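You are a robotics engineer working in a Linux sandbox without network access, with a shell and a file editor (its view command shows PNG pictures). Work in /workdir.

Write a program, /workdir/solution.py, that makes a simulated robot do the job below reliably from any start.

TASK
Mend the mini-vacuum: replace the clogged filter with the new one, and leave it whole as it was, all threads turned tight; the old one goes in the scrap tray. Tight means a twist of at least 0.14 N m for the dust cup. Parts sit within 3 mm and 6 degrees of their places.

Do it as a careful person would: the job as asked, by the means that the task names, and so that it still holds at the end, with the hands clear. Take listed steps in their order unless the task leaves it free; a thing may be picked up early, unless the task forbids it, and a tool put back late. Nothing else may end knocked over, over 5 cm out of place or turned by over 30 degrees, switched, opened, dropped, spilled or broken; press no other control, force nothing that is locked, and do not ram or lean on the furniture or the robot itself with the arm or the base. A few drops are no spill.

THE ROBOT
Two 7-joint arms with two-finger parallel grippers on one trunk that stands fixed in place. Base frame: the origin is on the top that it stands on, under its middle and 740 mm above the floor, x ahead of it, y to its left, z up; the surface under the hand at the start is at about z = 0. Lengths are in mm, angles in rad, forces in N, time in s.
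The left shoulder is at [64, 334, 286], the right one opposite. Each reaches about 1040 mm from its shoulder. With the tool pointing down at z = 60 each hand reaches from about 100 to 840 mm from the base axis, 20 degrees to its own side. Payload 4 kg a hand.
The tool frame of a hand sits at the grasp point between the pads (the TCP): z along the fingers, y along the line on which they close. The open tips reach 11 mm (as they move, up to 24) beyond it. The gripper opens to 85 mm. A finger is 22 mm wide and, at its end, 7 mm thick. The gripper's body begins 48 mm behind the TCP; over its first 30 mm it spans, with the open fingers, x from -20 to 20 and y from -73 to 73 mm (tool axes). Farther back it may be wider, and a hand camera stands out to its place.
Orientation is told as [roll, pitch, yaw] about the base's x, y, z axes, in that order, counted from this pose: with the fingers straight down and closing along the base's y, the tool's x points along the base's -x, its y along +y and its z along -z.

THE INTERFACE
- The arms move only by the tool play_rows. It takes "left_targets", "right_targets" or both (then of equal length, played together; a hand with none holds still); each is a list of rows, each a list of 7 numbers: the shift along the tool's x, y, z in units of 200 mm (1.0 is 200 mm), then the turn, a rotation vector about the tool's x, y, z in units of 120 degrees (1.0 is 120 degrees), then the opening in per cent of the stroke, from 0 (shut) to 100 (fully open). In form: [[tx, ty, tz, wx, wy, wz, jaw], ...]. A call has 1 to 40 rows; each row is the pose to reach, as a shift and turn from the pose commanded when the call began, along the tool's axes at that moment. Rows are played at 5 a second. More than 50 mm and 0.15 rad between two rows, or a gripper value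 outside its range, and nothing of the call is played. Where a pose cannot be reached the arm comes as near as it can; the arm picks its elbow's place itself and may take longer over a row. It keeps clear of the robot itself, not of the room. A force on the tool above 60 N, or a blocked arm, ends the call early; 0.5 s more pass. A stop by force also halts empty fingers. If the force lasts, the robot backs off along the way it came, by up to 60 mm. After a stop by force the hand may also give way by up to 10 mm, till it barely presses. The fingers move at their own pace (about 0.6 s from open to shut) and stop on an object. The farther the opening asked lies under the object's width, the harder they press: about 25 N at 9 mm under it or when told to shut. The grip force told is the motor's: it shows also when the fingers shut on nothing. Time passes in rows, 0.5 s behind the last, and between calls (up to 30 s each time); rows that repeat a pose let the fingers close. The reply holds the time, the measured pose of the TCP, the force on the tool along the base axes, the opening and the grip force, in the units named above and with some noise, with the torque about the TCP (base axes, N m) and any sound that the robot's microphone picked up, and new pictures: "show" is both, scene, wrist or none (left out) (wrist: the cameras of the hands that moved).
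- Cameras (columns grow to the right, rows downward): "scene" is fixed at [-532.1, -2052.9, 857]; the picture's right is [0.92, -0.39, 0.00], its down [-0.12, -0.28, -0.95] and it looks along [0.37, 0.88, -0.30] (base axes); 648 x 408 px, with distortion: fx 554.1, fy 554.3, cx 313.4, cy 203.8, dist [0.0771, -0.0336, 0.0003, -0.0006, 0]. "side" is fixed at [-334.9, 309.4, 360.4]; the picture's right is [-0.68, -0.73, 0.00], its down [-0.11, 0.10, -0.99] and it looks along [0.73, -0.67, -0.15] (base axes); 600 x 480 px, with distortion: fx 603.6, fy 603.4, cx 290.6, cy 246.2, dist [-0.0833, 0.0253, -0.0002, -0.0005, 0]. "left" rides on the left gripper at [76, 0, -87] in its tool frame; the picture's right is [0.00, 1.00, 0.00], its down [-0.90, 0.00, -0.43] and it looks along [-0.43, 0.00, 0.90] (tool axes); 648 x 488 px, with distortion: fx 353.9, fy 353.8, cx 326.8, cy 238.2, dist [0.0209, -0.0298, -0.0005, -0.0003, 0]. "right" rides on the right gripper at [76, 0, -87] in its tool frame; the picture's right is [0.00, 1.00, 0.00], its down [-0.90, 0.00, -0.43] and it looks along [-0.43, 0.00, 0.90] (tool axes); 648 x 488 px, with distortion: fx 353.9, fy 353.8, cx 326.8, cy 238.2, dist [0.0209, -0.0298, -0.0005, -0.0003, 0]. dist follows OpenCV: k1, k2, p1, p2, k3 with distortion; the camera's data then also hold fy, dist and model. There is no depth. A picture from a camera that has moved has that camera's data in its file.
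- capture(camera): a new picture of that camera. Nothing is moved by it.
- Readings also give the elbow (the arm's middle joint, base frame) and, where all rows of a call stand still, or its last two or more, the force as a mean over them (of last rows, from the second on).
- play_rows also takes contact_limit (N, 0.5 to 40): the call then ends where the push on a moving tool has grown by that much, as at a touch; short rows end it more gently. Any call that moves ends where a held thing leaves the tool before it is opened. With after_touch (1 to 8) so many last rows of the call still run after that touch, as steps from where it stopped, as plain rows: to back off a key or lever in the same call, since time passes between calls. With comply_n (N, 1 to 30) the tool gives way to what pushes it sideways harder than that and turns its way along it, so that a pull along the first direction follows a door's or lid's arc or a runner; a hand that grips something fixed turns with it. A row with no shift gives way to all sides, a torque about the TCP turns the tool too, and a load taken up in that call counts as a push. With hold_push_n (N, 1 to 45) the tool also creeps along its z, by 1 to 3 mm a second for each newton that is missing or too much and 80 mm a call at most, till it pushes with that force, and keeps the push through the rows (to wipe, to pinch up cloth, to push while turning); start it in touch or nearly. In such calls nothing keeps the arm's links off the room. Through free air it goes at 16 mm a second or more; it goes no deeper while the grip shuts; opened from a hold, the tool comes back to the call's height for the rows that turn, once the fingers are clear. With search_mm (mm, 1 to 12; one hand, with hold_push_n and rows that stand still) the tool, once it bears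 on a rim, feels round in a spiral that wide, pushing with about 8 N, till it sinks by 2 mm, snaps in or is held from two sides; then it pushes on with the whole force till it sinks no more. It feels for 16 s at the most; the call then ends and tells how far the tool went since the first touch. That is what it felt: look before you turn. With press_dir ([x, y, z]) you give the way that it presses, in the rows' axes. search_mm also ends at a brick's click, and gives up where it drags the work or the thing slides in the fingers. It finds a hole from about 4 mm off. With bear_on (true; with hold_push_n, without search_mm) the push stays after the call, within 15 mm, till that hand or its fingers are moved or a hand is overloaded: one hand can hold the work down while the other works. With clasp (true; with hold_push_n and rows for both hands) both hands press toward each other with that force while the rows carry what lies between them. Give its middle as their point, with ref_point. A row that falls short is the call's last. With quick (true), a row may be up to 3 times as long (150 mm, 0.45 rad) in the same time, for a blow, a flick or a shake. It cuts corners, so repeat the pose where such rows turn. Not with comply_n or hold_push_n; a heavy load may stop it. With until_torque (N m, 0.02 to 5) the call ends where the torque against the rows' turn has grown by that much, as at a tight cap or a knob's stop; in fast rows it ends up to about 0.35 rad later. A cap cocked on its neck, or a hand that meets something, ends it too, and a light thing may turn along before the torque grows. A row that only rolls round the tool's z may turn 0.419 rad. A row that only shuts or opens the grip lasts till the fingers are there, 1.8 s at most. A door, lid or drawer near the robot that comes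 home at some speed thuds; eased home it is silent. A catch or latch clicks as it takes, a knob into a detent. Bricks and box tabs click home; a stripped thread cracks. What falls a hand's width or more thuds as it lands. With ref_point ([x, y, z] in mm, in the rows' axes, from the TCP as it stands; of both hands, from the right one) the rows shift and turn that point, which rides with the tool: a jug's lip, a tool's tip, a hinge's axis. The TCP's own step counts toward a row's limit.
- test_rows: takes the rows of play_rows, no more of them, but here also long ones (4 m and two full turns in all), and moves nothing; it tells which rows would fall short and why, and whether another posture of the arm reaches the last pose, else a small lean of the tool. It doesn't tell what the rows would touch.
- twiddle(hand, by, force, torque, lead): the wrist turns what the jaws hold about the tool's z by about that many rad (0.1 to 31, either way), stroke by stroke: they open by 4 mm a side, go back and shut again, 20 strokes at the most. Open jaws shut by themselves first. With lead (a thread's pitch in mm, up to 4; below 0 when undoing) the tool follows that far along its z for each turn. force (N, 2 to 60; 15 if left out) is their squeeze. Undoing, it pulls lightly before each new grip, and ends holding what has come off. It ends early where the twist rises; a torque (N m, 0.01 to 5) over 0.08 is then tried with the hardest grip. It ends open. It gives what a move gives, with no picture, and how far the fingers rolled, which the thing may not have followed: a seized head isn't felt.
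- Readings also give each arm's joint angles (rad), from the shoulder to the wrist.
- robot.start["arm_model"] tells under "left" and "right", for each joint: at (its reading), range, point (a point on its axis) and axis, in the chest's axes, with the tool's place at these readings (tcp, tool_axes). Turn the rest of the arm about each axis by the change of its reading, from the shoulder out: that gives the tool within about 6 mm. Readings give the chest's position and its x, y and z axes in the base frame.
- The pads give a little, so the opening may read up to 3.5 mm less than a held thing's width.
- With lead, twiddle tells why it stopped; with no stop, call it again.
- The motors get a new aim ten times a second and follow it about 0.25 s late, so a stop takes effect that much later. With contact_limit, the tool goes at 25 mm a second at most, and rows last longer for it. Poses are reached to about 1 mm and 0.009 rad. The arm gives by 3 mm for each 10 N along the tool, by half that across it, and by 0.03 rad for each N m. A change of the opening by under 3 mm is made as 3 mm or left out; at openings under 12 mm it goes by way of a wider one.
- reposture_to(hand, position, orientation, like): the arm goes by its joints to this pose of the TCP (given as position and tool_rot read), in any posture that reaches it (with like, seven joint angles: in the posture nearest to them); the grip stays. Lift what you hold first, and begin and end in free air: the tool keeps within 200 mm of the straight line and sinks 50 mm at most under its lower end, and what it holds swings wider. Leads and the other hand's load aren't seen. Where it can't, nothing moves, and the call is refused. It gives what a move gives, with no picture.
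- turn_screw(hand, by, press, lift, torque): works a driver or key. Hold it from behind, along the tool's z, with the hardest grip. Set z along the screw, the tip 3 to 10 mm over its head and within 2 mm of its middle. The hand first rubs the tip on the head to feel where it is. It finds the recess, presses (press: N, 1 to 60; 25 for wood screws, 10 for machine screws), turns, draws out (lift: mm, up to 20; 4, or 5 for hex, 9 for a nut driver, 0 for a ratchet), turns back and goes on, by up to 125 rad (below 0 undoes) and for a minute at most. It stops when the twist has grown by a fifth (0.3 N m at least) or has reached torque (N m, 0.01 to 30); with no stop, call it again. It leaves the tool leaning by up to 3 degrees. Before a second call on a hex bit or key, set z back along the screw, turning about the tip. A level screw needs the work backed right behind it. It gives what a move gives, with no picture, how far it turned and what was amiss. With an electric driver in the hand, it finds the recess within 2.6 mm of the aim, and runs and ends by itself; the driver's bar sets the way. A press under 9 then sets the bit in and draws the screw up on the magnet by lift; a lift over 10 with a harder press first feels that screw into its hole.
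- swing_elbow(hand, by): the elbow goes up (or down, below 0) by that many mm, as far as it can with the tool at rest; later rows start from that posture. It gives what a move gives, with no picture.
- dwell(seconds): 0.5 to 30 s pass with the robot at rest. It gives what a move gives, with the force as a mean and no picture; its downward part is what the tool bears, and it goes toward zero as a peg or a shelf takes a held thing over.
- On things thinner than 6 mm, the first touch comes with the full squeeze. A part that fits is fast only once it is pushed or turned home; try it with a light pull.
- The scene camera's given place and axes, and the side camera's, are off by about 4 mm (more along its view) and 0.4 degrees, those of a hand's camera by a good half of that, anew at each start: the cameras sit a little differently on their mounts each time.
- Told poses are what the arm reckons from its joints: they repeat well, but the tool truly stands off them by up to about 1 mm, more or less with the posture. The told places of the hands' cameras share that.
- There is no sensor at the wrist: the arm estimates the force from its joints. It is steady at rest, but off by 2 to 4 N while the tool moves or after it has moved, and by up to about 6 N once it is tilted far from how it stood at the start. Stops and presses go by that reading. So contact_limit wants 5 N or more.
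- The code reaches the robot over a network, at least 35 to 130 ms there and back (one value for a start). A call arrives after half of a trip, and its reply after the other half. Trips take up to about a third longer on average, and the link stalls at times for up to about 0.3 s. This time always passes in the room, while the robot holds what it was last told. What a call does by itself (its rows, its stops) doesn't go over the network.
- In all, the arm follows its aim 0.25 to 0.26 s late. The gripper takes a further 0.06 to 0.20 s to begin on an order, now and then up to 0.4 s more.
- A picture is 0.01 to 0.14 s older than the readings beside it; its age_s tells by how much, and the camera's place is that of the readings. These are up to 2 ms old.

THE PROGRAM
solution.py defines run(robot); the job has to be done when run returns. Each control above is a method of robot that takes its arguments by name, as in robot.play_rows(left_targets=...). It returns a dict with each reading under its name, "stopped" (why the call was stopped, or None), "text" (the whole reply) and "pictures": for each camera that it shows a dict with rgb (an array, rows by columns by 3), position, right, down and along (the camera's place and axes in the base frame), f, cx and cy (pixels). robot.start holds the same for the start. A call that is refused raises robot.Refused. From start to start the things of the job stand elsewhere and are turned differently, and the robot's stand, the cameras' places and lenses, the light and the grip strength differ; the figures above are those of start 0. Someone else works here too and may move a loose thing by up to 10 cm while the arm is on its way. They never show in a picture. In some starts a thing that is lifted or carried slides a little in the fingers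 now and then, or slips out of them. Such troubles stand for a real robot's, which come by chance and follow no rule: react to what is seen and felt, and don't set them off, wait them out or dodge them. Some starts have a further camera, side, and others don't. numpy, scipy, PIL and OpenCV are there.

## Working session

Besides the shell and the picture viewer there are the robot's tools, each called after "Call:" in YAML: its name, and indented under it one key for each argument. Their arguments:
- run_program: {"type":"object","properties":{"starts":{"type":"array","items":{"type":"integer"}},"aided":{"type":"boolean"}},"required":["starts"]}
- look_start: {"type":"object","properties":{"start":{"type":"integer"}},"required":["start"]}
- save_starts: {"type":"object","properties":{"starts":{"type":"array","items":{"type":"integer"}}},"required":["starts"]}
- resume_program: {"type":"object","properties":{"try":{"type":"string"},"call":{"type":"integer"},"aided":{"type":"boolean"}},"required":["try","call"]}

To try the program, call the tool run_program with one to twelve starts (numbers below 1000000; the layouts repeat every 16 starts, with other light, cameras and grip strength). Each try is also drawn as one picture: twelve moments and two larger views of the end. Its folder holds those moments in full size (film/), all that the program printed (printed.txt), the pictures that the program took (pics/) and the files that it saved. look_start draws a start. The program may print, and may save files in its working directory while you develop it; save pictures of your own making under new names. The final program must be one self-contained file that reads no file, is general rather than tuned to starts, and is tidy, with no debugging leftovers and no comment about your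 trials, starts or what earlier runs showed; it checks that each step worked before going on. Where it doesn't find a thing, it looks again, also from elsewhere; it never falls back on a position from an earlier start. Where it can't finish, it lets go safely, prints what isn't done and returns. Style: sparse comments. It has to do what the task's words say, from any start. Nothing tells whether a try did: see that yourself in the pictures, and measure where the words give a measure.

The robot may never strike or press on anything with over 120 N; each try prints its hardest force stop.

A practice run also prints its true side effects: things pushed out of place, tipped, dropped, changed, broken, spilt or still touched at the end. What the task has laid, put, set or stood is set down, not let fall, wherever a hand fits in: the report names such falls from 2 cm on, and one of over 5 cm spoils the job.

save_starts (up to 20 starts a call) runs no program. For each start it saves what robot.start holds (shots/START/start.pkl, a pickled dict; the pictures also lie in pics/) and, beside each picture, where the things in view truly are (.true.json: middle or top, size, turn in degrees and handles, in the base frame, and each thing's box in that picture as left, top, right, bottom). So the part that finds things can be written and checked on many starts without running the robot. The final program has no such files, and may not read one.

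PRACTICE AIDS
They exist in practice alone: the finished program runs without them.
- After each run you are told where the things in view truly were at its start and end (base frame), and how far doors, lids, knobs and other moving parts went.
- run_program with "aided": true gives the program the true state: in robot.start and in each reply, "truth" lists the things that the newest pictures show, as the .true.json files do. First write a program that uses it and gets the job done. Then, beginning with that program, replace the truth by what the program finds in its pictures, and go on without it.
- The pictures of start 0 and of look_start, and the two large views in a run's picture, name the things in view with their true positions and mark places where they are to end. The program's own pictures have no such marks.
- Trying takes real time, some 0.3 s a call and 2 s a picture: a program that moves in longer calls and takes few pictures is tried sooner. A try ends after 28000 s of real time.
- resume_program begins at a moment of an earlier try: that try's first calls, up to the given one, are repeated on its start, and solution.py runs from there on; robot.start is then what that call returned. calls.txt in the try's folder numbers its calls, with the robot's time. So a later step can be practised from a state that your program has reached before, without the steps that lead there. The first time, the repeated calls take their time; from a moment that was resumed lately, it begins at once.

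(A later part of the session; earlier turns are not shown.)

```bash
cd /workdir; cat src/job.py
```

```text
WORK_AREA = np.array([290.0, -250.0])
HOLD_HEIGHT, HOLD_TILT, HOLD_SHORT = 102.0, -78 * DEG, 7.0
BENT_OVER = [0.25, 0.1, 0.0, 2.2, 0.2, -0.8, 0.0]
THREAD = 2 * np.pi * TURNS
TORQUE = 0.25
LIGHT_GRIP = 32.3
# The way of the sleeve's mouth over the filter's cap: offset toward its low side, height and lean.
HOOK = [(5, 12, 0.45), (5, 1.5, 0.45), (-1.5, 1.2, 0.45), (-2, -1.8, 0.22), (-2, -5, 0), (0, -10, 0)]


class Job(Planner):
    def __init__(self, robot):
        super().__init__(robot)
        self.gate = self.gape = 0
        self.mishaps, self.tight = [], False
        self.waiting, self.left_gate = self.left.unwound([530, 190, 440, 160 * DEG, HOLD_TILT]), None

    # ---- moving

    def travel(self, hand, goal, then=None):
        """Go to a pose by a clear way, if the arm can, and can go on from there to a further pose."""
        load = self.held.load(*self.in_hand) if self.held and hand is self.right else None
        for _, poses in zip(range(5), routes(hand, goal, self.solids(hand), load)):
            if hand.can_follow(poses if then is None else np.vstack([poses, hand.line(goal, then)])):
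                if hand is self.right:
                    self.gate = 0
                stop = hand.play(poses)
                self.check_held()
                if stop:
                    raise Trouble(f"the {hand.side} arm was stopped on its way: {stop}")
                hand.reckon()
                return True
        return False

    def unwind(self, hand, pose, like):
        """Near the upright, the upper arm winds joints 1 and 3 against each other; undo that at a pose in free air."""
        if abs(hand.joints[2]) > 0.7 and self.travel(hand, pose):
            with suppress(hand.robot.Refused):
                hand.reposture(pose, like)

    def unwind_right(self):
        if not self.held:
            reach = WORK_AREA - self.right.shoulder[:2]
            heading = np.arctan2(reach[1], reach[0])
            self.unwind(self.right, np.r_[WORK_AREA, 380, heading + np.pi, 0], [heading, 0.0, 0.0, 1.8, 0.0, 1.55, 0.0])

    def go_above(self, poses, cost, sighting=False):
        """Go above the best of these poses that can be reached; for sighting, so that the camera sees past the load."""
        self.unwind_right()
        cost = cost.copy()
        for _ in range(8):
            if not np.isfinite(cost).any():
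                break
            best = poses[np.argmin(cost)]
            aside = np.interp(best[4], [-0.87, 0, 0.87], [65, 32, -22]) + 1.3 * (self.held.radius - 17) if sighting else 0
            gate = shifted(best, GATE * UP + aside * level(best[3]))
            if self.travel(self.right, gate, then=best):
                self.gate = gate[2]
                return best
            cost += 2 * np.exp(-np.linalg.norm((poses - best) / [30, 30, 30, 0.4, 0.2], axis=1))
            cost[(poses == best).all(1)] = np.inf
        raise Trouble("there is no clear way for the right hand")

    def rise(self):
        if self.right.aim[2] < self.gate - 1:
            self.right.move(raised(self.right.aim, self.gate - self.right.aim[2]), step=12)
            self.right.reckon()
        self.check_held()

    def check_held(self):
        if self.held and not self.right.holds():
            self.lose_held()

    def lose_held(self):
        part, self.held = self.held, None
        part.place, part.foot = None, self.right.pose[:3]
        raise Trouble(f"the {part.name} slipped out of the fingers")

    # ---- looking

    def overview(self, centre):
        """Views of a place from high up and from four sides."""
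        hand, views = self.right, []
        reach = centre - hand.shoulder[:2]
        yaws = np.arctan2(reach[1], reach[0]) + np.array([40, 130, 220, 310]) * DEG
        poses = hand.unwound(np.c_[np.r_[centre, 380] - 80 * level(yaws), yaws, np.zeros(4)])
        hand.jaw = hand.jaw if self.held else 85
        self.unwind_right()
        for pose in poses[::-1 if hand.posture(hand.aim)[4] > 0 else 1]:
            if self.travel(hand, pose):
                views.append(self.eyes.shot())
        return self.eyes.develop(views) if len(views) > 1 else []

    def rounds(self, centre):
        """Overviews of a place, then of the places round it."""
        for shift in ((0, 0), (0, -130), (0, 130), (130, 0), (-100, 0)):
            views = self.overview(centre + shift)
            if views:
                yield centre + shift, views

    def survey(self):
        cup, eyes = self.cup, self.eyes
        for centre, views in self.rounds(WORK_AREA):
            cup.foot = search(views, cup.look, grid(centre, 250, 5, cup.seat), UP)[0]
            if cup.foot is not None and eyes.calibrate(views, cup) > 0.42:
                break
        else:
            raise Trouble("the vacuum is not to be seen")
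        self.stand = cup.foot[:2]
        if np.linalg.norm(self.stand - centre) > 120:
            centre, views = self.stand, self.overview(self.stand) or views
        self.settle(cup, cup.foot, UP)
        close = []
        for roll in (1.6, -0.5, -2.6):
            self.go_above(*self.wound(roll))
            close.append(eyes.look())
        eyes.calibrate(views + close, cup)
        self.stand, eyes.table_views = cup.foot[:2], views
        for part in (cup, self.shroud, self.sleeve, self.old):
            self.settle(part, np.r_[self.stand, part.seat], UP)
        self.tray = eyes.find_tray(views, centre)
        if self.tray is None:
            self.seek_tray()
        if not self.find(self.new, views, centre):
            self.seek(self.new)

    def seek_tray(self):
        for centre, views in self.rounds(self.stand):
            self.tray = self.eyes.find_tray(views, centre)
            if self.tray is not None:
                return
        raise Trouble("the scrap tray is not to be seen")

    def find(self, part, views, centre):
        """Search views for a part, however it has come to rest."""
        screens, found = self.things([part]), []
        for feet, ups in self.resting(part, centre):
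            found.append(search(views, part.look, feet, ups, part.length / 2, screens))
            if part.foot is None and found[0][2] > 0.62:
                break
        else:
            found.append(search(views, part.look, *self.perching(part), part.length / 2, screens, free=True))
        foot, axis, score = max(found, key=lambda placement: placement[2])
        if 0.25 < score < 0.62:
            askew = fit(views, part.look, foot, axis, 6 * np.eye(3), 0.25 * across(axis), foot + part.length / 2 * axis, screens)
            if askew[2] > score + 0.1:
                foot, axis, score = askew
        if score > 0.42:
            self.settle(part, foot, axis)
        return score > 0.42

    def seek(self, part):
        last = self.stand if part.foot is None else part.foot[:2]
        for centre, views in self.rounds(self.stand + np.clip((last - self.stand) / 2, -60, 60)):
            tray = self.eyes.find_tray(views, centre)
            self.tray = self.tray if tray is None else tray
            if self.find(part, views, centre):
                return
        raise Stranded(f"the {part.name} is not to be seen")

    def locate(self, part, views, height=0.0):
        """Make sure that a part is about where it is believed to be, to within this height, and note just where."""
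        shifts = np.diag([6, 6, height]) if height else 6 * LEVEL
        turns = [0.12 * UP] if abs(part.axis[2]) < 0.9 else []
        foot, axis, score = fit(views, part.look, part.foot, part.axis, shifts, turns, part.middle, self.things([part]))
        if score < 0.4:
            part.place = None
            raise Trouble(f"the {part.name} is not where it was")
        self.settle(part, foot, axis)

    def watch_held(self):
        """See how the part sits in the fingers."""
        part, view = self.held, self.eyes.look()
        look = sleeve_look(self.right.opening) if part is self.sleeve else part.look
        self.in_hand, score = self.eyes.in_hand(view, look, self.in_hand)
        if score < 0.3 and self.right.jaw:
            self.lose_held()
        part.foot, part.axis = view.tcp + view.tool @ self.in_hand[0], view.tool @ self.in_hand[1]
        return view

    def sight_seat(self, view):
        """The middle of the part that the held one goes over, and that of its seat."""
        if self.held is self.new:
            foot, _, score = fit([view], MOTOR_LOOK, np.r_[self.stand, 0], UP, np.diag([5, 5, 3]),
                                 screens=self.things(motor=False))
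            self.stand = foot[:2] if score > 0.6 else self.stand
            return self.stand, self.stand
        below = {self.sleeve: self.new, self.shroud: self.sleeve, self.cup: self.shroud}[self.held]
        self.locate(below, [view], 3)
        if below.place != STAND:
            raise Trouble(f"the {below.name} is not in its seat")
        entry = below.foot[:2]
        return entry, (entry + self.stand) / 2 if self.held is self.shroud else entry

    # ---- the left hand

    def ready_left(self):
        """Bend the left wrist over, so that it can grip from the side with its camera on top."""
        left = self.left
        if not self.travel(left, left.unwound([440, 230, 450, 165 * DEG, -30 * DEG])):
            raise Trouble("the left arm cannot get out of the way")
        left.reposture(self.waiting, BENT_OVER)

    def hold_motor(self):
        if self.left_gate is not None:
            return
        left = self.left
        poses = left.unwound(spread(np.r_[self.stand, HOLD_HEIGHT], np.arange(40, 125, 5) * DEG, [HOLD_TILT]))
        ahead = axes(poses)[:, :, 2]
        poses[:, :3] -= HOLD_SHORT * ahead
        gates = poses - np.c_[40 * ahead - 45 * UP, np.zeros((len(poses), 2))]
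        solids = self.solids(left, [part for part in self.parts if part.place == STAND], other_arm=False, motor=False)
        room = np.min([clearance(left, poses + share * (gates - poses), 85, solids) for share in (0, 0.5, 1)], 0)
        cost = left.strain(poses) + np.exp(-room / 8) + (poses[:, 3] - 70 * DEG) ** 2
        for best in np.argsort(cost)[:4]:
            if room[best] > -2 and self.travel(left, gates[best], then=poses[best]):
                break
        else:
            raise Trouble("the left hand cannot get at the motor unit")
        self.left_gate = gates[best]
        if left.move(poses[best], step=5, rest=1, contact_limit=10):
            raise Trouble("the left hand met something beside the motor unit")
        left.trim(poses[best])
        if abs(left.grip(0) - 55) > 4:
            raise Trouble("the left hand has not got hold of the motor unit")

    def release_motor(self):
        if self.left_gate is not None:
            gate, self.left_gate = self.left_gate, None
            self.left.grip(85)
            self.left.move(gate, step=15)
            self.travel(self.left, self.waiting)
            self.unwind(self.left, self.waiting, BENT_OVER)

    # ---- the right hand

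    def approach(self, part, plan):
        """Bring the open fingers round a part, looking twice on the way, as it may be moved meanwhile."""
        right = self.right
        right.jaw = self.gape = part.gape
        for _ in range(4):
            pose = self.go_above(*plan())
            for height in (42, 0):
                middle, axis = part.middle, part.axis
                self.locate(part, [self.eyes.look()])
                if np.linalg.norm(part.middle - middle) > 5 or part.axis @ axis < 0.997:
                    break
                pose = shifted(pose, part.middle - middle)
                if right.move(raised(pose, height), step=5, contact_limit=9):
                    raise Trouble(f"the fingers met something beside the {part.name}")
            else:
                return
            self.rise()
        raise Trouble(f"the {part.name} does not stay put")

    def grasp(self, part, plan):
        right = self.right
        self.approach(part, plan)
        right.grip(0)
        if not (16 if part is self.sleeve else 2 * part.radius - 5) < right.opening < 2 * part.radius + 5:
            part.place = None
            raise Trouble(f"the fingers missed the {part.name}")
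        foot, axis = (part.foot - right.pose[:3]) @ right.rotation, part.axis @ right.rotation
        self.held, self.in_hand = part, (foot * [1, 0, 1], unit(axis * [1, 0, 1]))
        part.place, part.spin = HAND, part.spin - right.pose[3]

    def comes_free(self):
        stop = self.right.move(raised(self.right.aim, 15), step=5, contact_limit=12)
        self.check_held()
        return not stop

    def lift(self):
        if not self.comes_free():
            name = self.held.name
            self.let_go()
            raise Trouble(f"the {name} is stuck")
        self.rise()
        self.watch_held()

    def let_go(self):
        part, right = self.held, self.right
        part.spin += right.pose[3]
        foot, axis = right.pose[:3] + right.rotation @ self.in_hand[0], right.rotation @ self.in_hand[1]
        right.grip(part.gape)
        self.held = None
        self.settle(part, foot, axis)
        self.rise()

    def lower(self, pose):
        """Set the held part down on the table or in the tray."""
        right = self.right
        if not right.move(raised(pose, 12), step=5, contact_limit=10):
            right.move(raised(pose, -2 if right.jaw else -8), step=2, contact_limit=6)
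        self.check_held()
        return right.pose[2] - pose[2] < 9

    def upright_at(self, centre, height, lean=0.0):
        """The pose that has the foot of the held part there, at the hand's present yaw."""
        return carrying(np.r_[centre, height][None], self.right.aim[3:4], self.in_hand, lean)[0]

    def insert(self, entry, seat):
        """Lower the held part over what stands on the motor unit and into its seat, feeling for it at the end."""
        part, right = self.held, self.right
        home = self.upright_at(seat, part.seat)
        if tip_height(home, right.opening) < NECK - 1:
            return False
        way = [(seat, NECK)] if part is self.new else [(entry, 184), (entry, 152), (seat, NECK + 5)]
        clear, *way = (self.upright_at(centre, height) for centre, height in way)
        right.move(raised(home, GATE), rest=1)
        if right.move(clear, step=5, rest=1, contact_limit=10):
            return False
        right.trim(clear)
        right.move(*way, raised(home, -6), step=3, contact_limit=6)
        for _ in range(2):
            self.check_held()
            if right.pose[2] - home[2] > 2.5:
                right.play(np.array([right.aim] * 2), hold_push_n=8, search_mm=4, press_dir=(-UP @ right.rotation).tolist())
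        self.check_held()
        return right.pose[2] - home[2] < 3.5

    def round_out(self, centre):
        """The grip squashes the empty sleeve. Let out on the filter's cap, it takes the cap in and then stays round."""
        right, rest = self.right, self.upright_at(centre, FILTER_TOP)
        right.move(raised(rest, 8), step=8, rest=1)
        right.trim(raised(rest, 8))
        right.move(raised(rest, -1.5), step=1.5, contact_limit=5)
        self.check_held()
        right.play(np.array([right.aim] * 5), LIGHT_GRIP)
        right.move(raised(right.aim, -2.5), step=1)
        right.grip(0)
        self.check_held()

    def hook_on(self, centre):
        """Put the round sleeve over the filter's cap at a slant, which centres it, and straighten it."""
        right = self.right
        ahead = level(right.aim[3])[:2]
        hooks = np.array([[self.upright_at(centre + side * out * ahead, FILTER_TOP + up, side * lean) for out, up, lean in HOOK]
                          for side in (1, -1)])
        clear, *way = hooks[np.argmin(self.rate_on_stand(self.sleeve, hooks[:, 0]))]
        right.move(clear, step=8, turn=0.08, rest=1)
        right.trim(clear)
        right.move(*way, step=2.5, turn=0.05, contact_limit=8)
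        self.check_held()

    def slip_over(self, centre):
        """Get the sleeve's mouth over the filter's cap, see that it is, and slide it down."""
        right, sleeve = self.right, self.sleeve
        if right.opening < LIGHT_GRIP:
            self.round_out(centre)
        else:
            self.hook_on(centre)
        self.watch_held()
        lean = np.hypot(*sleeve.axis[:2])
        if right.opening < LIGHT_GRIP or lean > 0.2 or sleeve.foot[2] + sleeve.radius * lean > FILTER_TOP - 1:
            return False
        home = self.upright_at(centre, sleeve.seat)
        right.move(self.upright_at(centre, sleeve.foot[2]), step=2, turn=0.05)
        right.move(raised(home, max(NECK + 1 - tip_height(home, right.opening), -1)), step=4, contact_limit=8)
        self.check_held()
        return right.pose[2] - home[2] < 32

    def fit_on(self):
        part = self.held
        for _ in range(3):
            poses, cost = self.placings(part, STAND, self.in_hand)
            if part is self.cup:
                # Begun at this heading, the thread's fixed length ends with the nozzle pointing as it did.
                cost = cost + 20 * abs(wrap(part.spin + poses[:, 3] - THREAD))
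            self.go_above(poses, cost, sighting=True)
            entry, seat = self.sight_seat(self.watch_held())
            if self.slip_over(seat) if part is self.sleeve else self.insert(entry, seat):
                break
            self.rise()
            self.watch_held()
        else:
            raise Trouble(f"the {part.name} does not go home")
        self.let_go()
        part.foot, part.axis = np.r_[seat, part.seat], UP
        self.locate(part, [self.eyes.look()], 0 if part is self.cup else 9)

    def put(self, place):
        part = self.held
        planned = self.go_above(*self.placings(part, place, self.in_hand))
        foot, axis = planned[:3] + axes(planned) @ self.in_hand[0], axes(planned) @ self.in_hand[1]
        lean, spot = slant(self.in_hand) - planned[4], (foot + part.length / 2 * axis) * [1, 1, 0]
        view = self.watch_held()
        if place == TRAY:
            self.tray = self.eyes.check_tray(view, self.tray, part.solids())
            if self.tray is None:
                raise Trouble("the scrap tray is not where it was")
        pose = carrying(foot[None], planned[3:4], self.in_hand, lean)[0]
        if not ((place == TRAY or self.eyes.still_bare(view, spot, part.radius + 2, part.solids())) and self.lower(pose)):
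            self.taken_spots.append(cylinder(spot, 20, 60))
            raise Trouble(f"something is in the way of the {part.name}")
        self.let_go()
        part.foot, part.axis = foot, axis if abs(axis[2]) < 0.9 else np.sign(axis[2]) * UP
        self.locate(part, [self.eyes.look()])

    def set_aside(self):
        self.rise()
        self.put(TABLE if possible(self.placings(self.held, TABLE, self.in_hand)) else FLAT)

    def advance(self, part, place):
        """Take a part to a place; one that has fallen over is first stood up, or laid so that it can be."""
        if not possible(self.grasps(part)):
            part, place = self.blocker(part), TABLE
        if part.axis[2] < 0.6 and place != TRAY:
            place = TABLE
        if not possible(self.choose_grasp(part, place)):
            place = TABLE if part.axis[2] > 0.6 else FLAT
        self.grasp(part, lambda: self.choose_grasp(part, place))
        self.lift()
        if place == STAND:
            self.fit_on()
        else:
            self.put(place)

    def recover(self, trouble):
        """After a mishap, get the right hand clear; gives up after many."""
        self.mishaps.append(str(trouble))
        if isinstance(trouble, Stranded) or len(self.mishaps) > 12 or self.mishaps.count(str(trouble)) > 4:
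            raise trouble
        print(f"Trying again: {trouble}.")
        if not self.held and self.gate:
            self.right.grip(self.gape)
        try:
            self.rise()
        except Trouble as further:
            self.recover(further)

    def arrange(self, *goals):
        """Bring parts to their places in this order, going back to any that turns out not to be there."""
        for _ in range(len(goals) + 20):
            try:
                if self.tray is None:
                    self.seek_tray()
                if self.held:
                    self.set_aside()
                self.release_motor()
                left = [(part, place) for part, place in goals if part.place != place]
                if not left:
                    return
                part, place = left[0]
                if part.place is None:
                    self.seek(part)
                else:
                    self.advance(part, place)
            except Trouble as trouble:
                self.recover(trouble)
        raise Stranded("the parts do not stay where they are put")

    # ---- the thread

    def wound(self, roll):
        """Poses on the cup in which the last joint stands near this angle."""
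        poses, cost = self.grasps(self.cup)
        return poses, np.where(np.isinf(cost), np.inf, abs(self.right.posture(poses)[4] - roll))

    def take_cup(self, roll):
        """Hold the motor unit and grip the cup on it."""
        self.hold_motor()
        self.grasp(self.cup, lambda: self.wound(roll))
        self.in_hand = self.in_hand[0], -UP

    def twist(self, angle, pitch, **options):
        """Turn the held cup about its axis, stroke by stroke; returns the angle turned."""
        cup, right, way, turned = self.cup, self.right, np.sign(angle), 0.0

        def helix(by, pitch):
            angles = np.linspace(0, by, int(abs(by) / 0.14) + 2)[1:]
            feet = cup.foot + angles[:, None] * pitch / (2 * np.pi) * UP
            return carrying(feet, right.aim[3] + angles, self.in_hand)

        while abs(angle - turned) > DEG:
            begin, room = right.aim[3], 2.7 - way * right.posture(right.aim)[4]
            if room < min(1, abs(angle - turned)):
                right.grip(68)
                right.play(helix(-way * min(5.4 - room, abs(angle - turned) + 1), 0))
                right.grip(0)
                cup.spin += begin - right.aim[3]
                continue
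            stop = right.play(helix(way * min(room, abs(angle - turned)), pitch), **options)
            turned += right.aim[3] - begin
            cup.foot = cup.foot + (right.aim[3] - begin) * pitch / (2 * np.pi) * UP
            if stop:
                break
        return turned

    def unscrew(self):
        """Ends with the cup free in the right hand, or fallen from it."""
        cup, angle = self.cup, THREAD + 50 * DEG
        while True:
            try:
                self.take_cup(-2.6)
                angle = max(angle - self.twist(angle, PITCH), np.pi)
                cup.seat = CUP_SEAT + PITCH * TURNS
                if not self.comes_free():
                    self.let_go()
                    self.settle(cup, np.r_[self.stand, cup.seat], UP)
                    raise Trouble("the dust cup is still on its thread")
                self.rise()
                self.watch_held()
                return
            except Trouble as trouble:
                self.recover(trouble)
                self.release_motor()
                if cup.place is None:
                    self.seek(cup)
                if cup.place != STAND:
                    return

    def screw_on(self):
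        """Returns whether the thread ran its length and came tight."""
        cup, right = self.cup, self.right
        self.take_cup(2.6)
        cup.foot = cup.foot - UP
        turned = -self.twist(45 * DEG - THREAD, PITCH, until_torque=0.3)
        reply = right.call("twiddle", by=14, force=25, lead=PITCH, torque=TORQUE)
        turned += reply["fingers rolled"]
        self.let_go()
        cup.seat, cup.spin = CUP_SEAT, 0.0
        self.settle(cup, np.r_[self.stand, cup.seat], UP)
        return "rose to the torque" in (reply["stopped"] or "") and turned > THREAD - 90 * DEG

    def close_up(self):
        cup = self.cup
        while True:
            self.arrange(*[(part, STAND) for part in (self.new, self.sleeve, self.shroud, cup)])
            try:
                came_tight = self.screw_on()
                self.release_motor()
                views = self.overview(self.stand) or [self.eyes.look()]
                self.locate(cup, views, 6)
                self.tight = came_tight and cup.place == STAND
                if self.tight:
                    return views
                self.settle(cup, np.r_[self.stand, cup.seat], UP)
                self.recover(Trouble("the dust cup has not come down tight"))
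                self.unscrew()
            except Trouble as trouble:
                self.recover(trouble)

    # ---- the job

    def mend(self):
        cup, shroud, sleeve, old, new = self.parts
        self.ready_left()
        self.survey()
        self.unscrew()
        self.arrange((cup, TABLE), (shroud, TABLE), (sleeve, TABLE), (old, TRAY))
        views = self.close_up()
        try:
            self.locate(old, views)
        except Trouble as trouble:
            self.recover(trouble)
        self.arrange((old, TRAY))

    def empty_right(self):
        with suppress(Exception):
            if self.held:
                self.set_aside()
        if self.held:
            self.right.move(raised(self.right.aim, 20 - self.right.aim[2]), step=4, contact_limit=6)
            self.let_go()

    def clear_right(self):
        if self.gate:
            self.right.grip(self.gape)
        self.gate = 330
        self.rise()

    def retire(self):
        """Leave both hands empty, open and clear; a step that fails does not keep the others from being tried."""
        for step in (self.empty_right, self.clear_right, self.release_motor):
            with suppress(Exception):
                step()

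    def undone(self):
        missing = [f"the {part.name} is not in its seat" for part in (self.new, self.sleeve, self.shroud, self.cup)
                   if part.place != STAND]
        if not self.tight:
            missing.append("the dust cup has not been turned tight")
        if self.old.place != TRAY:
            missing.append("the clogged filter is not in the scrap tray")
        return missing


def run(robot):
    job = Job(robot)
    try:
        job.mend()
        print("Done: the new filter is in, the dust cup is tight and the old filter is in the scrap tray.")
    except Exception as trouble:
        print(f"Stopped, because {trouble}.")
        print(f"Not done: {'; '.join(job.undone()) or 'the last check'}.")
    job.retire()
```

```bash
cd /workdir; cat src/core.py src/parts.py src/eyes.py
```

```text
"""Replace the filter of the mini-vacuum.

The left hand keeps the motor unit from spinning, the right hand does the rest and looks with its camera.
A pose is (x, y, z, yaw, tilt): the jaws always close level, and a positive tilt swings the fingers toward yaw.
"""
from contextlib import suppress
from dataclasses import dataclass

import cv2
import numpy as np
from scipy.optimize import least_squares
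from scipy.spatial.transform import Rotation

DEG = np.pi / 180
UP = np.array([0.0, 0.0, 1.0])
LEVEL = np.eye(3)[:2]
DOWNWARD = np.diag([-1.0, 1.0, -1.0])
UPPER_ARM, FOREARM, WRIST = 421.0, 314.0, 309.5
GATE = 85.0


class Trouble(Exception):
    """A step did not work."""


class Stranded(Trouble):
    """Trying again would not help."""


def wrap(angle):
    return (angle + np.pi) % (2 * np.pi) - np.pi


def unit(v):
    return v / np.maximum(np.linalg.norm(v, axis=-1, keepdims=True), 1e-9)


def dot(a, b):
    return (a * b).sum(-1)


def level(angles):
    return np.stack([np.cos(angles), np.sin(angles), 0 * angles], -1)


def axes(pose):
    """Tool axes of poses, as columns."""
    c, s = np.cos(pose[..., 3]), np.sin(pose[..., 3])
    ct, st = np.cos(pose[..., 4]), np.sin(pose[..., 4])
    return np.stack([np.stack([-ct * c, -ct * s, -st], -1), np.stack([-s, c, 0 * s], -1),
                     np.stack([st * c, st * s, -ct], -1)], -1)


def shifted(pose, by):
    return pose + np.r_[by, 0, 0]


def raised(pose, by):
    return shifted(pose, by * UP)


def cylinder(foot, radius, height, axis=UP):
    def distance(p):
        along = (p - foot) @ axis
        across = np.sqrt(np.maximum(dot(p - foot, p - foot) - along ** 2, 0))
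        return np.maximum(across - radius, np.maximum(along - height, -along))
    return distance


def block(middle, size, yaw=0.0, ramp=False, hollow=False):
    """A box on the table; a ramp rises along its x, a hollow one is only its walls."""
    c, s = np.cos(yaw), np.sin(yaw)

    def distance(p):
        dx, dy = p[..., 0] - middle[0], p[..., 1] - middle[1]
        x, y = c * dx + s * dy, c * dy - s * dx
        side = np.maximum(abs(x) - size[0] / 2, abs(y) - size[1] / 2)
        gap = np.maximum(np.maximum(side, -side - 4) if hollow else side, p[..., 2] - size[2])
        if ramp:
            gap = np.maximum(gap, (p[..., 2] * size[0] - (x + size[0] / 2) * size[2]) / np.hypot(size[0], size[2]))
        return gap
    return distance


def balls(centres, radii):
    def distance(p):
        square = dot(p, p)[..., None] - 2 * p @ centres.T + dot(centres, centres)
        return (np.sqrt(np.maximum(square, 0)) - radii).min(-1)
    return distance


def fingertip(opening):
    return np.interp(opening, [0, 26, 56, 70, 85], [24, 23.5, 21, 17, 11])


def hand_balls(opening):
    """The gripper with its camera and wrist as balls (x, y, z, radius) in the tool frame."""
    half, tip = opening / 2, fingertip(opening)
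    shape = [(0, 0, -85, 37), (50, 0, -102, 20), (-38, 0, -100, 25), (58, 0, -150, 26)]
    shape += [(x, 0, z, 16) for x in (73, 90) for z in (-91, -106)]
    shape += [(0, 0, z, 38) for z in (-115, -145, -175)] + [(0, 0, z, 44) for z in (-215, -260, -305)]
    for side in (-1, 1):
        shape += [(x, side * (half + 6), tip - back, 7.5) for x in (-5, 5) for back in (7, 18, 29)]
        shape += [(0, side * (half + 14), tip - 47, 19), (0, side * (half / 2 + 36), tip - 72, 19),
                  (0, side * (half / 4 + 45), -80, 19), (56, side * 23, -150, 26), (22, side * 23, -150, 26)]
    return np.array(shape, float)


class Hand:
    """One arm: its readings, its reach and its moves."""

    def __init__(self, robot, side):
        self.robot, self.side = robot, side
        start = robot.start
        base = np.array(start["arm_model"][side]["point"][0]) + start["chest position"]
        self.shoulder = np.array([base[0], base[1], start["chest position"][2]])
        self.read(start)
        self.jaw = self.opening

    def read(self, reply, aim=None):
        """Take in a reply; aim is the pose commanded, if the call got there."""
        position = np.array(reply[self.side + "_position"], float)
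        self.rotation = Rotation.from_euler("xyz", reply[self.side + "_tool_rot"]).as_matrix() @ DOWNWARD
        _, y, z = self.rotation.T
        yaw = np.arctan2(-y[0], y[1])
        self.pose = self.unwound(np.r_[position, yaw, np.arctan2(z[0] * np.cos(yaw) + z[1] * np.sin(yaw), -z[2])])
        self.opening, self.joints = reply[self.side + "_opening"], reply[self.side + "_joint angles"]
        self.aim = self.pose.copy() if aim is None else aim.copy()
        self.aim_rotation = self.rotation if aim is None else axes(aim)

    def posture(self, pose):
        """Elbow, wrist and the wrist's three angles, with the elbow up."""
        tool = axes(pose)
        wrist = pose[..., :3] - WRIST * tool[..., 2]
        reach = wrist - self.shoulder
        span = np.linalg.norm(reach, axis=-1)
        out = unit(reach * [1, 1, 0])
        rise = np.arcsin(reach[..., 2] / span) + np.arccos(
            np.clip((UPPER_ARM ** 2 + span ** 2 - FOREARM ** 2) / (2 * UPPER_ARM * span), -1, 1))
        elbow = self.shoulder + UPPER_ARM * (np.cos(rise)[..., None] * out + np.sin(rise)[..., None] * UP)
        fore, level = unit(wrist - elbow), np.cross(UP, out)
        hinge = unit(np.cross(fore, tool[..., 2]) + 0.02 * level)
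        bent_over = pose[..., 4] < -1 if self.side == "left" else dot(hinge, level) < 0
        hinge = hinge * np.where(bent_over, -1, 1)[..., None]
        swivel = np.arccos(np.clip(dot(hinge, level), -1, 1))
        bend = np.arccos(np.clip(dot(fore, tool[..., 2]), -1, 1))
        roll = np.arctan2(dot(np.cross(hinge, tool[..., 1]), tool[..., 2]), -dot(hinge, tool[..., 1]))
        rough = pose[..., 3] - np.arctan2(out[..., 1], out[..., 0]) - np.pi
        return elbow, wrist, swivel, bend, rough + wrap(roll - rough)

    def unwound(self, poses):
        """The same poses with the yaw that the last joint reaches them at."""
        poses = np.array(poses, float)
        roll = self.posture(poses)[4]
        poses[..., 3] += wrap(roll) - roll
        return poses

    def strain(self, poses):
        """How awkward poses are for the arm; infinite where it cannot take them."""
        _, wrist, swivel, bend, roll = self.posture(poses)
        span = np.linalg.norm(wrist - self.shoulder, axis=-1)
        cost = 0.1 * roll ** 2 + np.maximum(abs(roll) - 2, 0) * 3 + np.maximum(285 - span, 0) / 25
        if self.side == "right":
            cost += swivel ** 2 * np.where(bend < 0.6, 2, 0.5)
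        return np.where((span > 254) & (span < 715) & (bend < 1.95) & (abs(roll) < 2.85), cost, np.inf)

    def body(self, poses, opening, load=None):
        """Centres and radii of the balls that make up forearm, hand and load."""
        shape = hand_balls(opening)
        if load is not None:
            shape = np.vstack([shape, load])
        centres = poses[..., None, :3] + shape[:, :3] @ np.swapaxes(axes(poses), -1, -2)
        elbow, wrist = self.posture(poses)[:2]
        links = [wrist + (elbow - wrist) * share for share in (0.2, 0.4, 0.6, 0.8, 1.0)]
        return np.concatenate([centres, np.stack(links, -2)], -2), np.r_[shape[:, 3], [48] * len(links)]

    def rows(self, poses, jaw):
        turns = Rotation.from_matrix(self.aim_rotation.T @ axes(poses)).as_rotvec()
        for before, turn in zip(turns, turns[1:]):
            if np.linalg.norm(turn - before) > np.pi:
                turn -= 2 * np.pi * unit(turn)
        shifts = (poses[:, :3] - self.aim[:3]) @ self.aim_rotation / 200
        return np.c_[shifts, turns / (120 * DEG), np.full(len(poses), min(jaw / 0.85, 100))].tolist()

    def holds(self):
        return self.opening > 8

    def play(self, poses, jaw=None, **options):
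        """Play poses as rows; returns why they were cut short, or None."""
        self.jaw = self.jaw if jaw is None else jaw
        while len(poses):
            batch = poses[:40]
            reply = self.robot.play_rows(**{self.side + "_targets": self.rows(batch, self.jaw)}, **options)
            stop = reply["stopped"] or ("out of reach" if "out of reach" in reply["text"] else None)
            self.read(reply, None if stop or "hold_push_n" in options else batch[-1])
            if stop and not ("left the tool" in stop and self.holds()):
                return stop
            done = np.linalg.norm((batch - self.pose) * [1, 1, 1, 200, 200], axis=1).argmin() + 1 if stop else 40
            poses = poses[done:]
        return None

    def move(self, *stops, step=30.0, turn=0.13, rest=0, **options):
        """Go straight from stop to stop."""
        poses = []
        for a, b in zip((self.aim,) + stops, stops):
            count = int(max(1, np.ceil(np.linalg.norm((b - a)[:3]) / step), np.ceil(np.hypot(*(b - a)[3:]) / turn)))
            poses += list(np.linspace(a, b, count + 1)[1:])
        return self.play(np.array(poses + [stops[-1]] * rest), **options)

    def reckon(self):
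        """In free air the reading tells what is commanded, which is not known well after a stop or a push."""
        shift = self.pose - self.aim
        turn = Rotation.from_matrix(self.aim_rotation.T @ self.rotation).as_rotvec()
        self.aim = self.aim + shift * np.clip(np.linalg.norm(shift[:3]) / 2, 0.3, 1)
        turn *= np.clip(np.linalg.norm(turn) / 0.02, 0.3, 1)
        self.aim_rotation = self.aim_rotation @ Rotation.from_rotvec(turn).as_matrix()

    def trim(self, pose):
        """In free air, take out the error that is left at a pose."""
        if np.linalg.norm(self.pose[:3] - pose[:3]) > 0.8:
            self.reckon()
            self.move(pose, rest=1)

    def grip(self, jaw):
        self.play(self.aim[None], jaw)
        return self.opening

    def call(self, name, **arguments):
        reply = getattr(self.robot, name)(hand=self.side, **arguments)
        self.read(reply)
        return reply

    def reposture(self, pose, like):
        turn = Rotation.from_matrix(axes(pose) @ DOWNWARD).as_euler("xyz")
        self.call("reposture_to", position=pose[:3].tolist(), orientation=turn.tolist(), like=like)

    def can_follow(self, poses):
        some = poses[np.unique(np.linspace(0, len(poses) - 1, 40).round().astype(int))]
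        reply = self.robot.test_rows(**{self.side + "_targets": self.rows(some, self.jaw)})
        return "fall short" not in reply["text"]

    def line(self, a, b):
        """Poses from a to b, swinging round the arm's own base."""
        ends = np.array([a, b], float)
        reach = ends[:, :2] - self.shoulder[:2]
        ends[:, 0], ends[:, 1] = np.hypot(*reach.T), np.arctan2(reach[:, 1], reach[:, 0])
        change = ends[1] - ends[0]
        length = np.linalg.norm([change[0], change[1] * ends[:, 0].max(), change[2]])
        count = int(max(1, np.ceil(length / 28), np.ceil(np.hypot(*change[3:]) / 0.13)))
        poses = ends[0] + np.arange(1, count + 1)[:, None] / count * change
        poses[:, :2] = self.shoulder[:2] + poses[:, :1] * np.c_[np.cos(poses[:, 1]), np.sin(poses[:, 1])]
        return poses


def clearance(hand, poses, opening, solids, load=None, floor=-3.0):
    """Least distance from the arm at each pose to the solids and to a floor."""
    centres, radii = hand.body(poses, opening, load)
    least = (centres[..., 2] - radii).min(-1) - floor
    for solid in solids:
        least = np.minimum(least, (solid(centres) - radii).min(-1))
    return least


def routes(hand, goal, solids, load=None):
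    """Clear ways for the hand to a pose, low and short ones first."""
    start = hand.aim
    opening = max(hand.jaw, hand.opening)
    at_ends = clearance(hand, np.array([start, goal]), opening, solids, load) - 1.5
    ways = [[]] if np.linalg.norm((goal - start)[:2]) < 80 or min(start[2], goal[2]) > 190 else []
    for height in (190, 230, 270, 320, 370, 420):
        ups = []
        for end in (start, goal):
            rise, back = max(height - end[2], 0), -axes(end)[:, 2]
            ups.append([raised(end, rise)] + ([shifted(end, back * rise / back[2])] if 0.4 < back[2] < 0.99 else []))
        ways += [[a, b] for a in ups[0] for b in ups[1]]
    dice = np.random.default_rng(0)
    for count in range(300):
        via = (start + goal) / 2 + dice.normal(size=5) * [90, 90, 0, 0.6, 0.2]
        via[2] = dice.uniform(250, 450)
        lift = dice.uniform(0, 1, 2) * np.maximum(via[2] - [start[2], goal[2]], 0)
        turning = [np.r_[via[:3], end[3], 0] for end in (start, goal)] if count % 2 else [via]
        ways.append([raised(start, lift[0]), *turning, raised(goal, lift[1])])
    for margin in (25, 12):
        for way in ways:
            stops = [start] + way + [goal]
            poses = np.vstack([hand.line(a, b) for a, b in zip(stops, stops[1:]) if abs(a - b).max() > 1e-6] or [goal])
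            away = [np.linalg.norm(poses[:, :3] - end[:3], axis=1) for end in (start, goal)]
            need = np.minimum(margin, np.minimum(at_ends[0] + away[0] / 8, at_ends[1] + away[1] / 8))
            if np.isfinite(hand.strain(poses[away[0] > 20])).all() and (
                    clearance(hand, poses, opening, solids, load) >= need).all():
                yield poses


STAND, TABLE, FLAT, TRAY, HAND, PERCHED = "stand", "table", "flat", "tray", "hand", "perched"
CUP_SEAT, NECK, FILTER_TOP, TRAY_FLOOR = 118.0, 129.0, 170.0, 4.0
PITCH, TURNS = 4.0, 1.5
SLEEVE_WIDTH = 35.1

CUP_LOOK = Lathe((0, 131, 0, None, 0), (8, 131, 0, "dark", 0), (16.2, 100, 0, "dark", 0.5), (16.2, 87.5, 0.3, "dark", 0),
                 (28.2, 77.3, 1.5, None, 0.3), (28.2, 17, 0.5, None, 0.3), (28.2, 0, 0.5, None, 0),
                 (25, 0, 0.3, None, 0), (0, 0, 0, None, 0))
SHROUD_LOOK = Lathe((0, 60, 0, "orange", 0), (19.6, 60, 1, None, 0), (21.5, 58, 1, "orange", 1), (21.5, 50, 1, None, 0.7),
                    (21.5, 8, 0.5, None, 0), (21.5, 0, 1, None, 0), (19.5, 0, 0.3, None, 0), (0, 0, 0, None, 0))
MOTOR_LOOK = Lathe((11, 110, 0, None, 0), (11, 117.6, 1, "grey", 0), (22, 118, 0.3, "dark", 0), (22, 129, 1, None, 0),
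                   (24.3, 129, 1, "dark", 0), (24.4, 118, 1, None, 0), (28, 118, 1, "white", 0.5), (28, 80, 0, None, 0))


def sleeve_look(width=SLEEVE_WIDTH):
    return Lathe((0, 44, 0, None, 0), (13.6, 44, 1, "blue", 0), (17.55, 44, 1, "blue", 1), (17.55, 0, 1, "blue", 0),
                 (13.6, 0, 1, None, 0), (0, 0, 0, None, 0), squash=min(width / SLEEVE_WIDTH, 1))


def filter_look(cap, pleats, contrast):
    return Lathe((0, 60, 0, cap, 0), (11.7, 60, 1, None, 0), (13.1, 58.6, 0.7, None, 0), (13, 55, 0.7, pleats, contrast),
                 (13, 12, 0.4, None, 0), (13, 8, 0.7, None, 0), (10.7, 8, 0, None, 0.5), (10.7, 0, 0.7, cap, 0),
                 (0, 0, 0, None, 0))


@dataclass(eq=False)
class Part:
    """A round part: its look and measures, and where it was last seen; without a place it has to be sought."""
    name: str
    look: Lathe
    radius: float
    height: float
    seat: float
    grip: float
    nozzle: float = 0.0
    foot: np.ndarray = None
    axis: np.ndarray = None
    place: str = None
    spin: float = 0.0

    @property
    def length(self):
        return self.height + self.nozzle

    @property
    def gape(self):
        return 2 * self.radius + 18

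    @property
    def shallow(self):
        """How far short of its axis the TCP stays when it lies, so that the fingertips clear the table."""
        return max(27 - self.radius, 8)

    @property
    def middle(self):
        return self.foot + self.length / 2 * self.axis

    def solids(self):
        shapes = [cylinder(self.foot, self.radius, self.height, self.axis)]
        return shapes + ([cylinder(self.foot, 16, self.length, self.axis)] if self.nozzle else [])

    def load(self, foot, axis):
        """Balls along the part."""
        heights = np.linspace(self.radius * 0.7, self.length - self.radius * 0.7, 5)
        return np.c_[foot + heights[:, None] * axis, np.where(heights < self.height, self.radius * 1.15, 20)]


def bench(stand):
    """The stand, and keep-out volumes round its work strip: other stations, leaflets and the wall."""
    x, y = stand
    foot = np.array([x, y, 0.0])
    return [cylinder(foot, 46, 14), cylinder(foot, 38, 52), block(stand, (132, 26, 14)),
            block((x + 40, y + 350), (320, 396, 58)), block((x + 80, y + 209), (178, 80, 88)),
            block((x, y - 435), (400, 400, 58)), block((x + 105, y - 460), (193, 430, 268), ramp=True),
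            block((x + 290, y + 170), (193, 1040, 268), ramp=True), block((x + 550, y), (200, 3000, 2000))]


def trunk():
    mast = unit(np.array([-0.25, 0.0, 1.0]))
    return [cylinder(np.zeros(3), 56, 130), cylinder(90 * UP, 45, 900, mast)]


def tray_solid(tray, hollow=False):
    return block(tray[:2], (122, 102, 31), tray[2], hollow=hollow)


def grid(centre, reach, step, z=0.0):
    x, y = np.meshgrid(*[np.arange(-reach, reach + 1, step)] * 2)
    return np.c_[centre[0] + x.ravel(), centre[1] + y.ravel(), np.full(x.size, z)]


def headed(points, degrees):
    """Each point with each of these level directions."""
    return np.repeat(points, len(degrees), 0), np.tile(level(degrees * DEG), (len(points), 1))


def disc(feet, radius):
    """Points on the table round each foot."""
    ring = level(np.arange(0, 360, 24) * DEG) * radius
    return feet[:, None] * [1, 1, 0] + np.vstack([ring, ring * 0.55])


class Eyes:
    """What the camera of a hand finds."""

    def __init__(self, robot, hand):
        self.robot, self.hand = robot, hand
        picture = robot.start["pictures"][hand.side]
        self.mount = (picture["position"] - hand.pose[:3]) @ hand.rotation, hand.rotation.T @ camera_axes(picture)
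        self.white, self.error = None, np.zeros(6)
        self.table_views = []

    def shot(self):
        hand = self.hand
        view = View(self.robot.capture(camera=hand.side)["pictures"][hand.side], self.mount, hand.pose[:3], hand.opening)
        view.correct(self.error)
        return view

    def develop(self, views):
        if self.white is None:
            self.white = table_colour([view.picture for view in views])
        for view in views:
            view.develop(self.white)
        return views

    def look(self):
        return self.develop([self.shot()])[0]

    def calibrate(self, views, part):
        """Find how the camera sits on its mount, from views of one upright part from all sides; returns its score."""
        mark = part.foot + 77 * UP
        for reach in (5, 2):
            pixels = [view.project(fit([view], part.look, part.foot, UP, reach * LEVEL)[0] + 77 * UP) for view in views]

            def misses(guess):
                point, off = np.r_[guess[6:], mark[2]], []
                for view, pixel in zip(views, pixels):
                    view.correct(guess[:6])
                    off += list((view.project(point) - pixel) * np.linalg.norm(view.eye - point) / view.picture["f"])
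                return np.r_[np.array(off) / 0.4, guess[:3] / 2.2, guess[3:6] / (0.17 * DEG)]

            best = least_squares(misses, np.r_[self.error, part.foot[:2]], loss="soft_l1",
                                 x_scale=[1, 1, 1, 0.003, 0.003, 0.003, 1, 1]).x
            self.error, part.foot = best[:6], np.r_[best[6:], part.foot[2]]
            for view in views:
                view.correct(self.error)
        return likeness(views, part.look, part.foot[None], UP[None])[0]

    def find_tray(self, views, centre):
        foot, way, score = search(views, TrayLook(), *headed(grid(centre, 300, 12), np.arange(0, 180, 12)))
        return np.r_[foot[:2], np.arctan2(way[1], way[0])] if score > 0.5 else None

    def check_tray(self, view, tray, screens):
        """The tray's place as this view shows it, or None if it is not about where it was."""
        foot, way, score = fit([view], TrayLook(), np.r_[tray[:2], 0], level(tray[2]), 6 * LEVEL, [0.06 * UP], None, screens)
        return np.r_[foot[:2], np.arctan2(way[1], way[0])] if score > 0.45 else None

    def bare(self, feet, radius):
        """Whether bare table was seen all round each foot."""
        points = disc(feet, radius)
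        seen = [sample(view.colour("table") * view.clear, view.project(points)) for view in self.table_views]
        return (np.sort(seen, 0)[-min(2, len(seen))] > 0.3).mean(1) > 0.9

    def still_bare(self, view, foot, radius, screens):
        points = disc(foot[None], radius)
        pixels = view.project(points)
        seen = in_sight(view, points, pixels, screens)
        return (seen * (sample(view.colour("table"), pixels) < 0.02)).sum() < 0.3 * seen.sum() + 2

    def in_hand(self, view, look, held):
        """Foot and axis of a held part in the tool frame, and the score; it may have slid since last seen."""
        x, y, z = view.tool.T
        guess = view.tcp + view.tool @ held[0], view.tool @ held[1]
        foot, up, score = fit([view], look, *guess, np.array([1.5 * x, y, 1.5 * z]), [1.2 * DEG * y], view.tcp)
        for swing in (0, 22 * DEG, -22 * DEG):
            turn = Rotation.from_rotvec(swing * y)
            slid = fit([view], look, view.tcp + turn.apply(guess[0] - view.tcp), turn.apply(guess[1]),
                       np.array([6 * x, y, 10 * z]), [10 * DEG * y], view.tcp)
            if slid[2] > score + (0.15 if swing else 0.06):
                foot, up, score = slid
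            if score > 0.7:
                break
        return ((foot - view.tcp) @ view.tool, up @ view.tool), score
```

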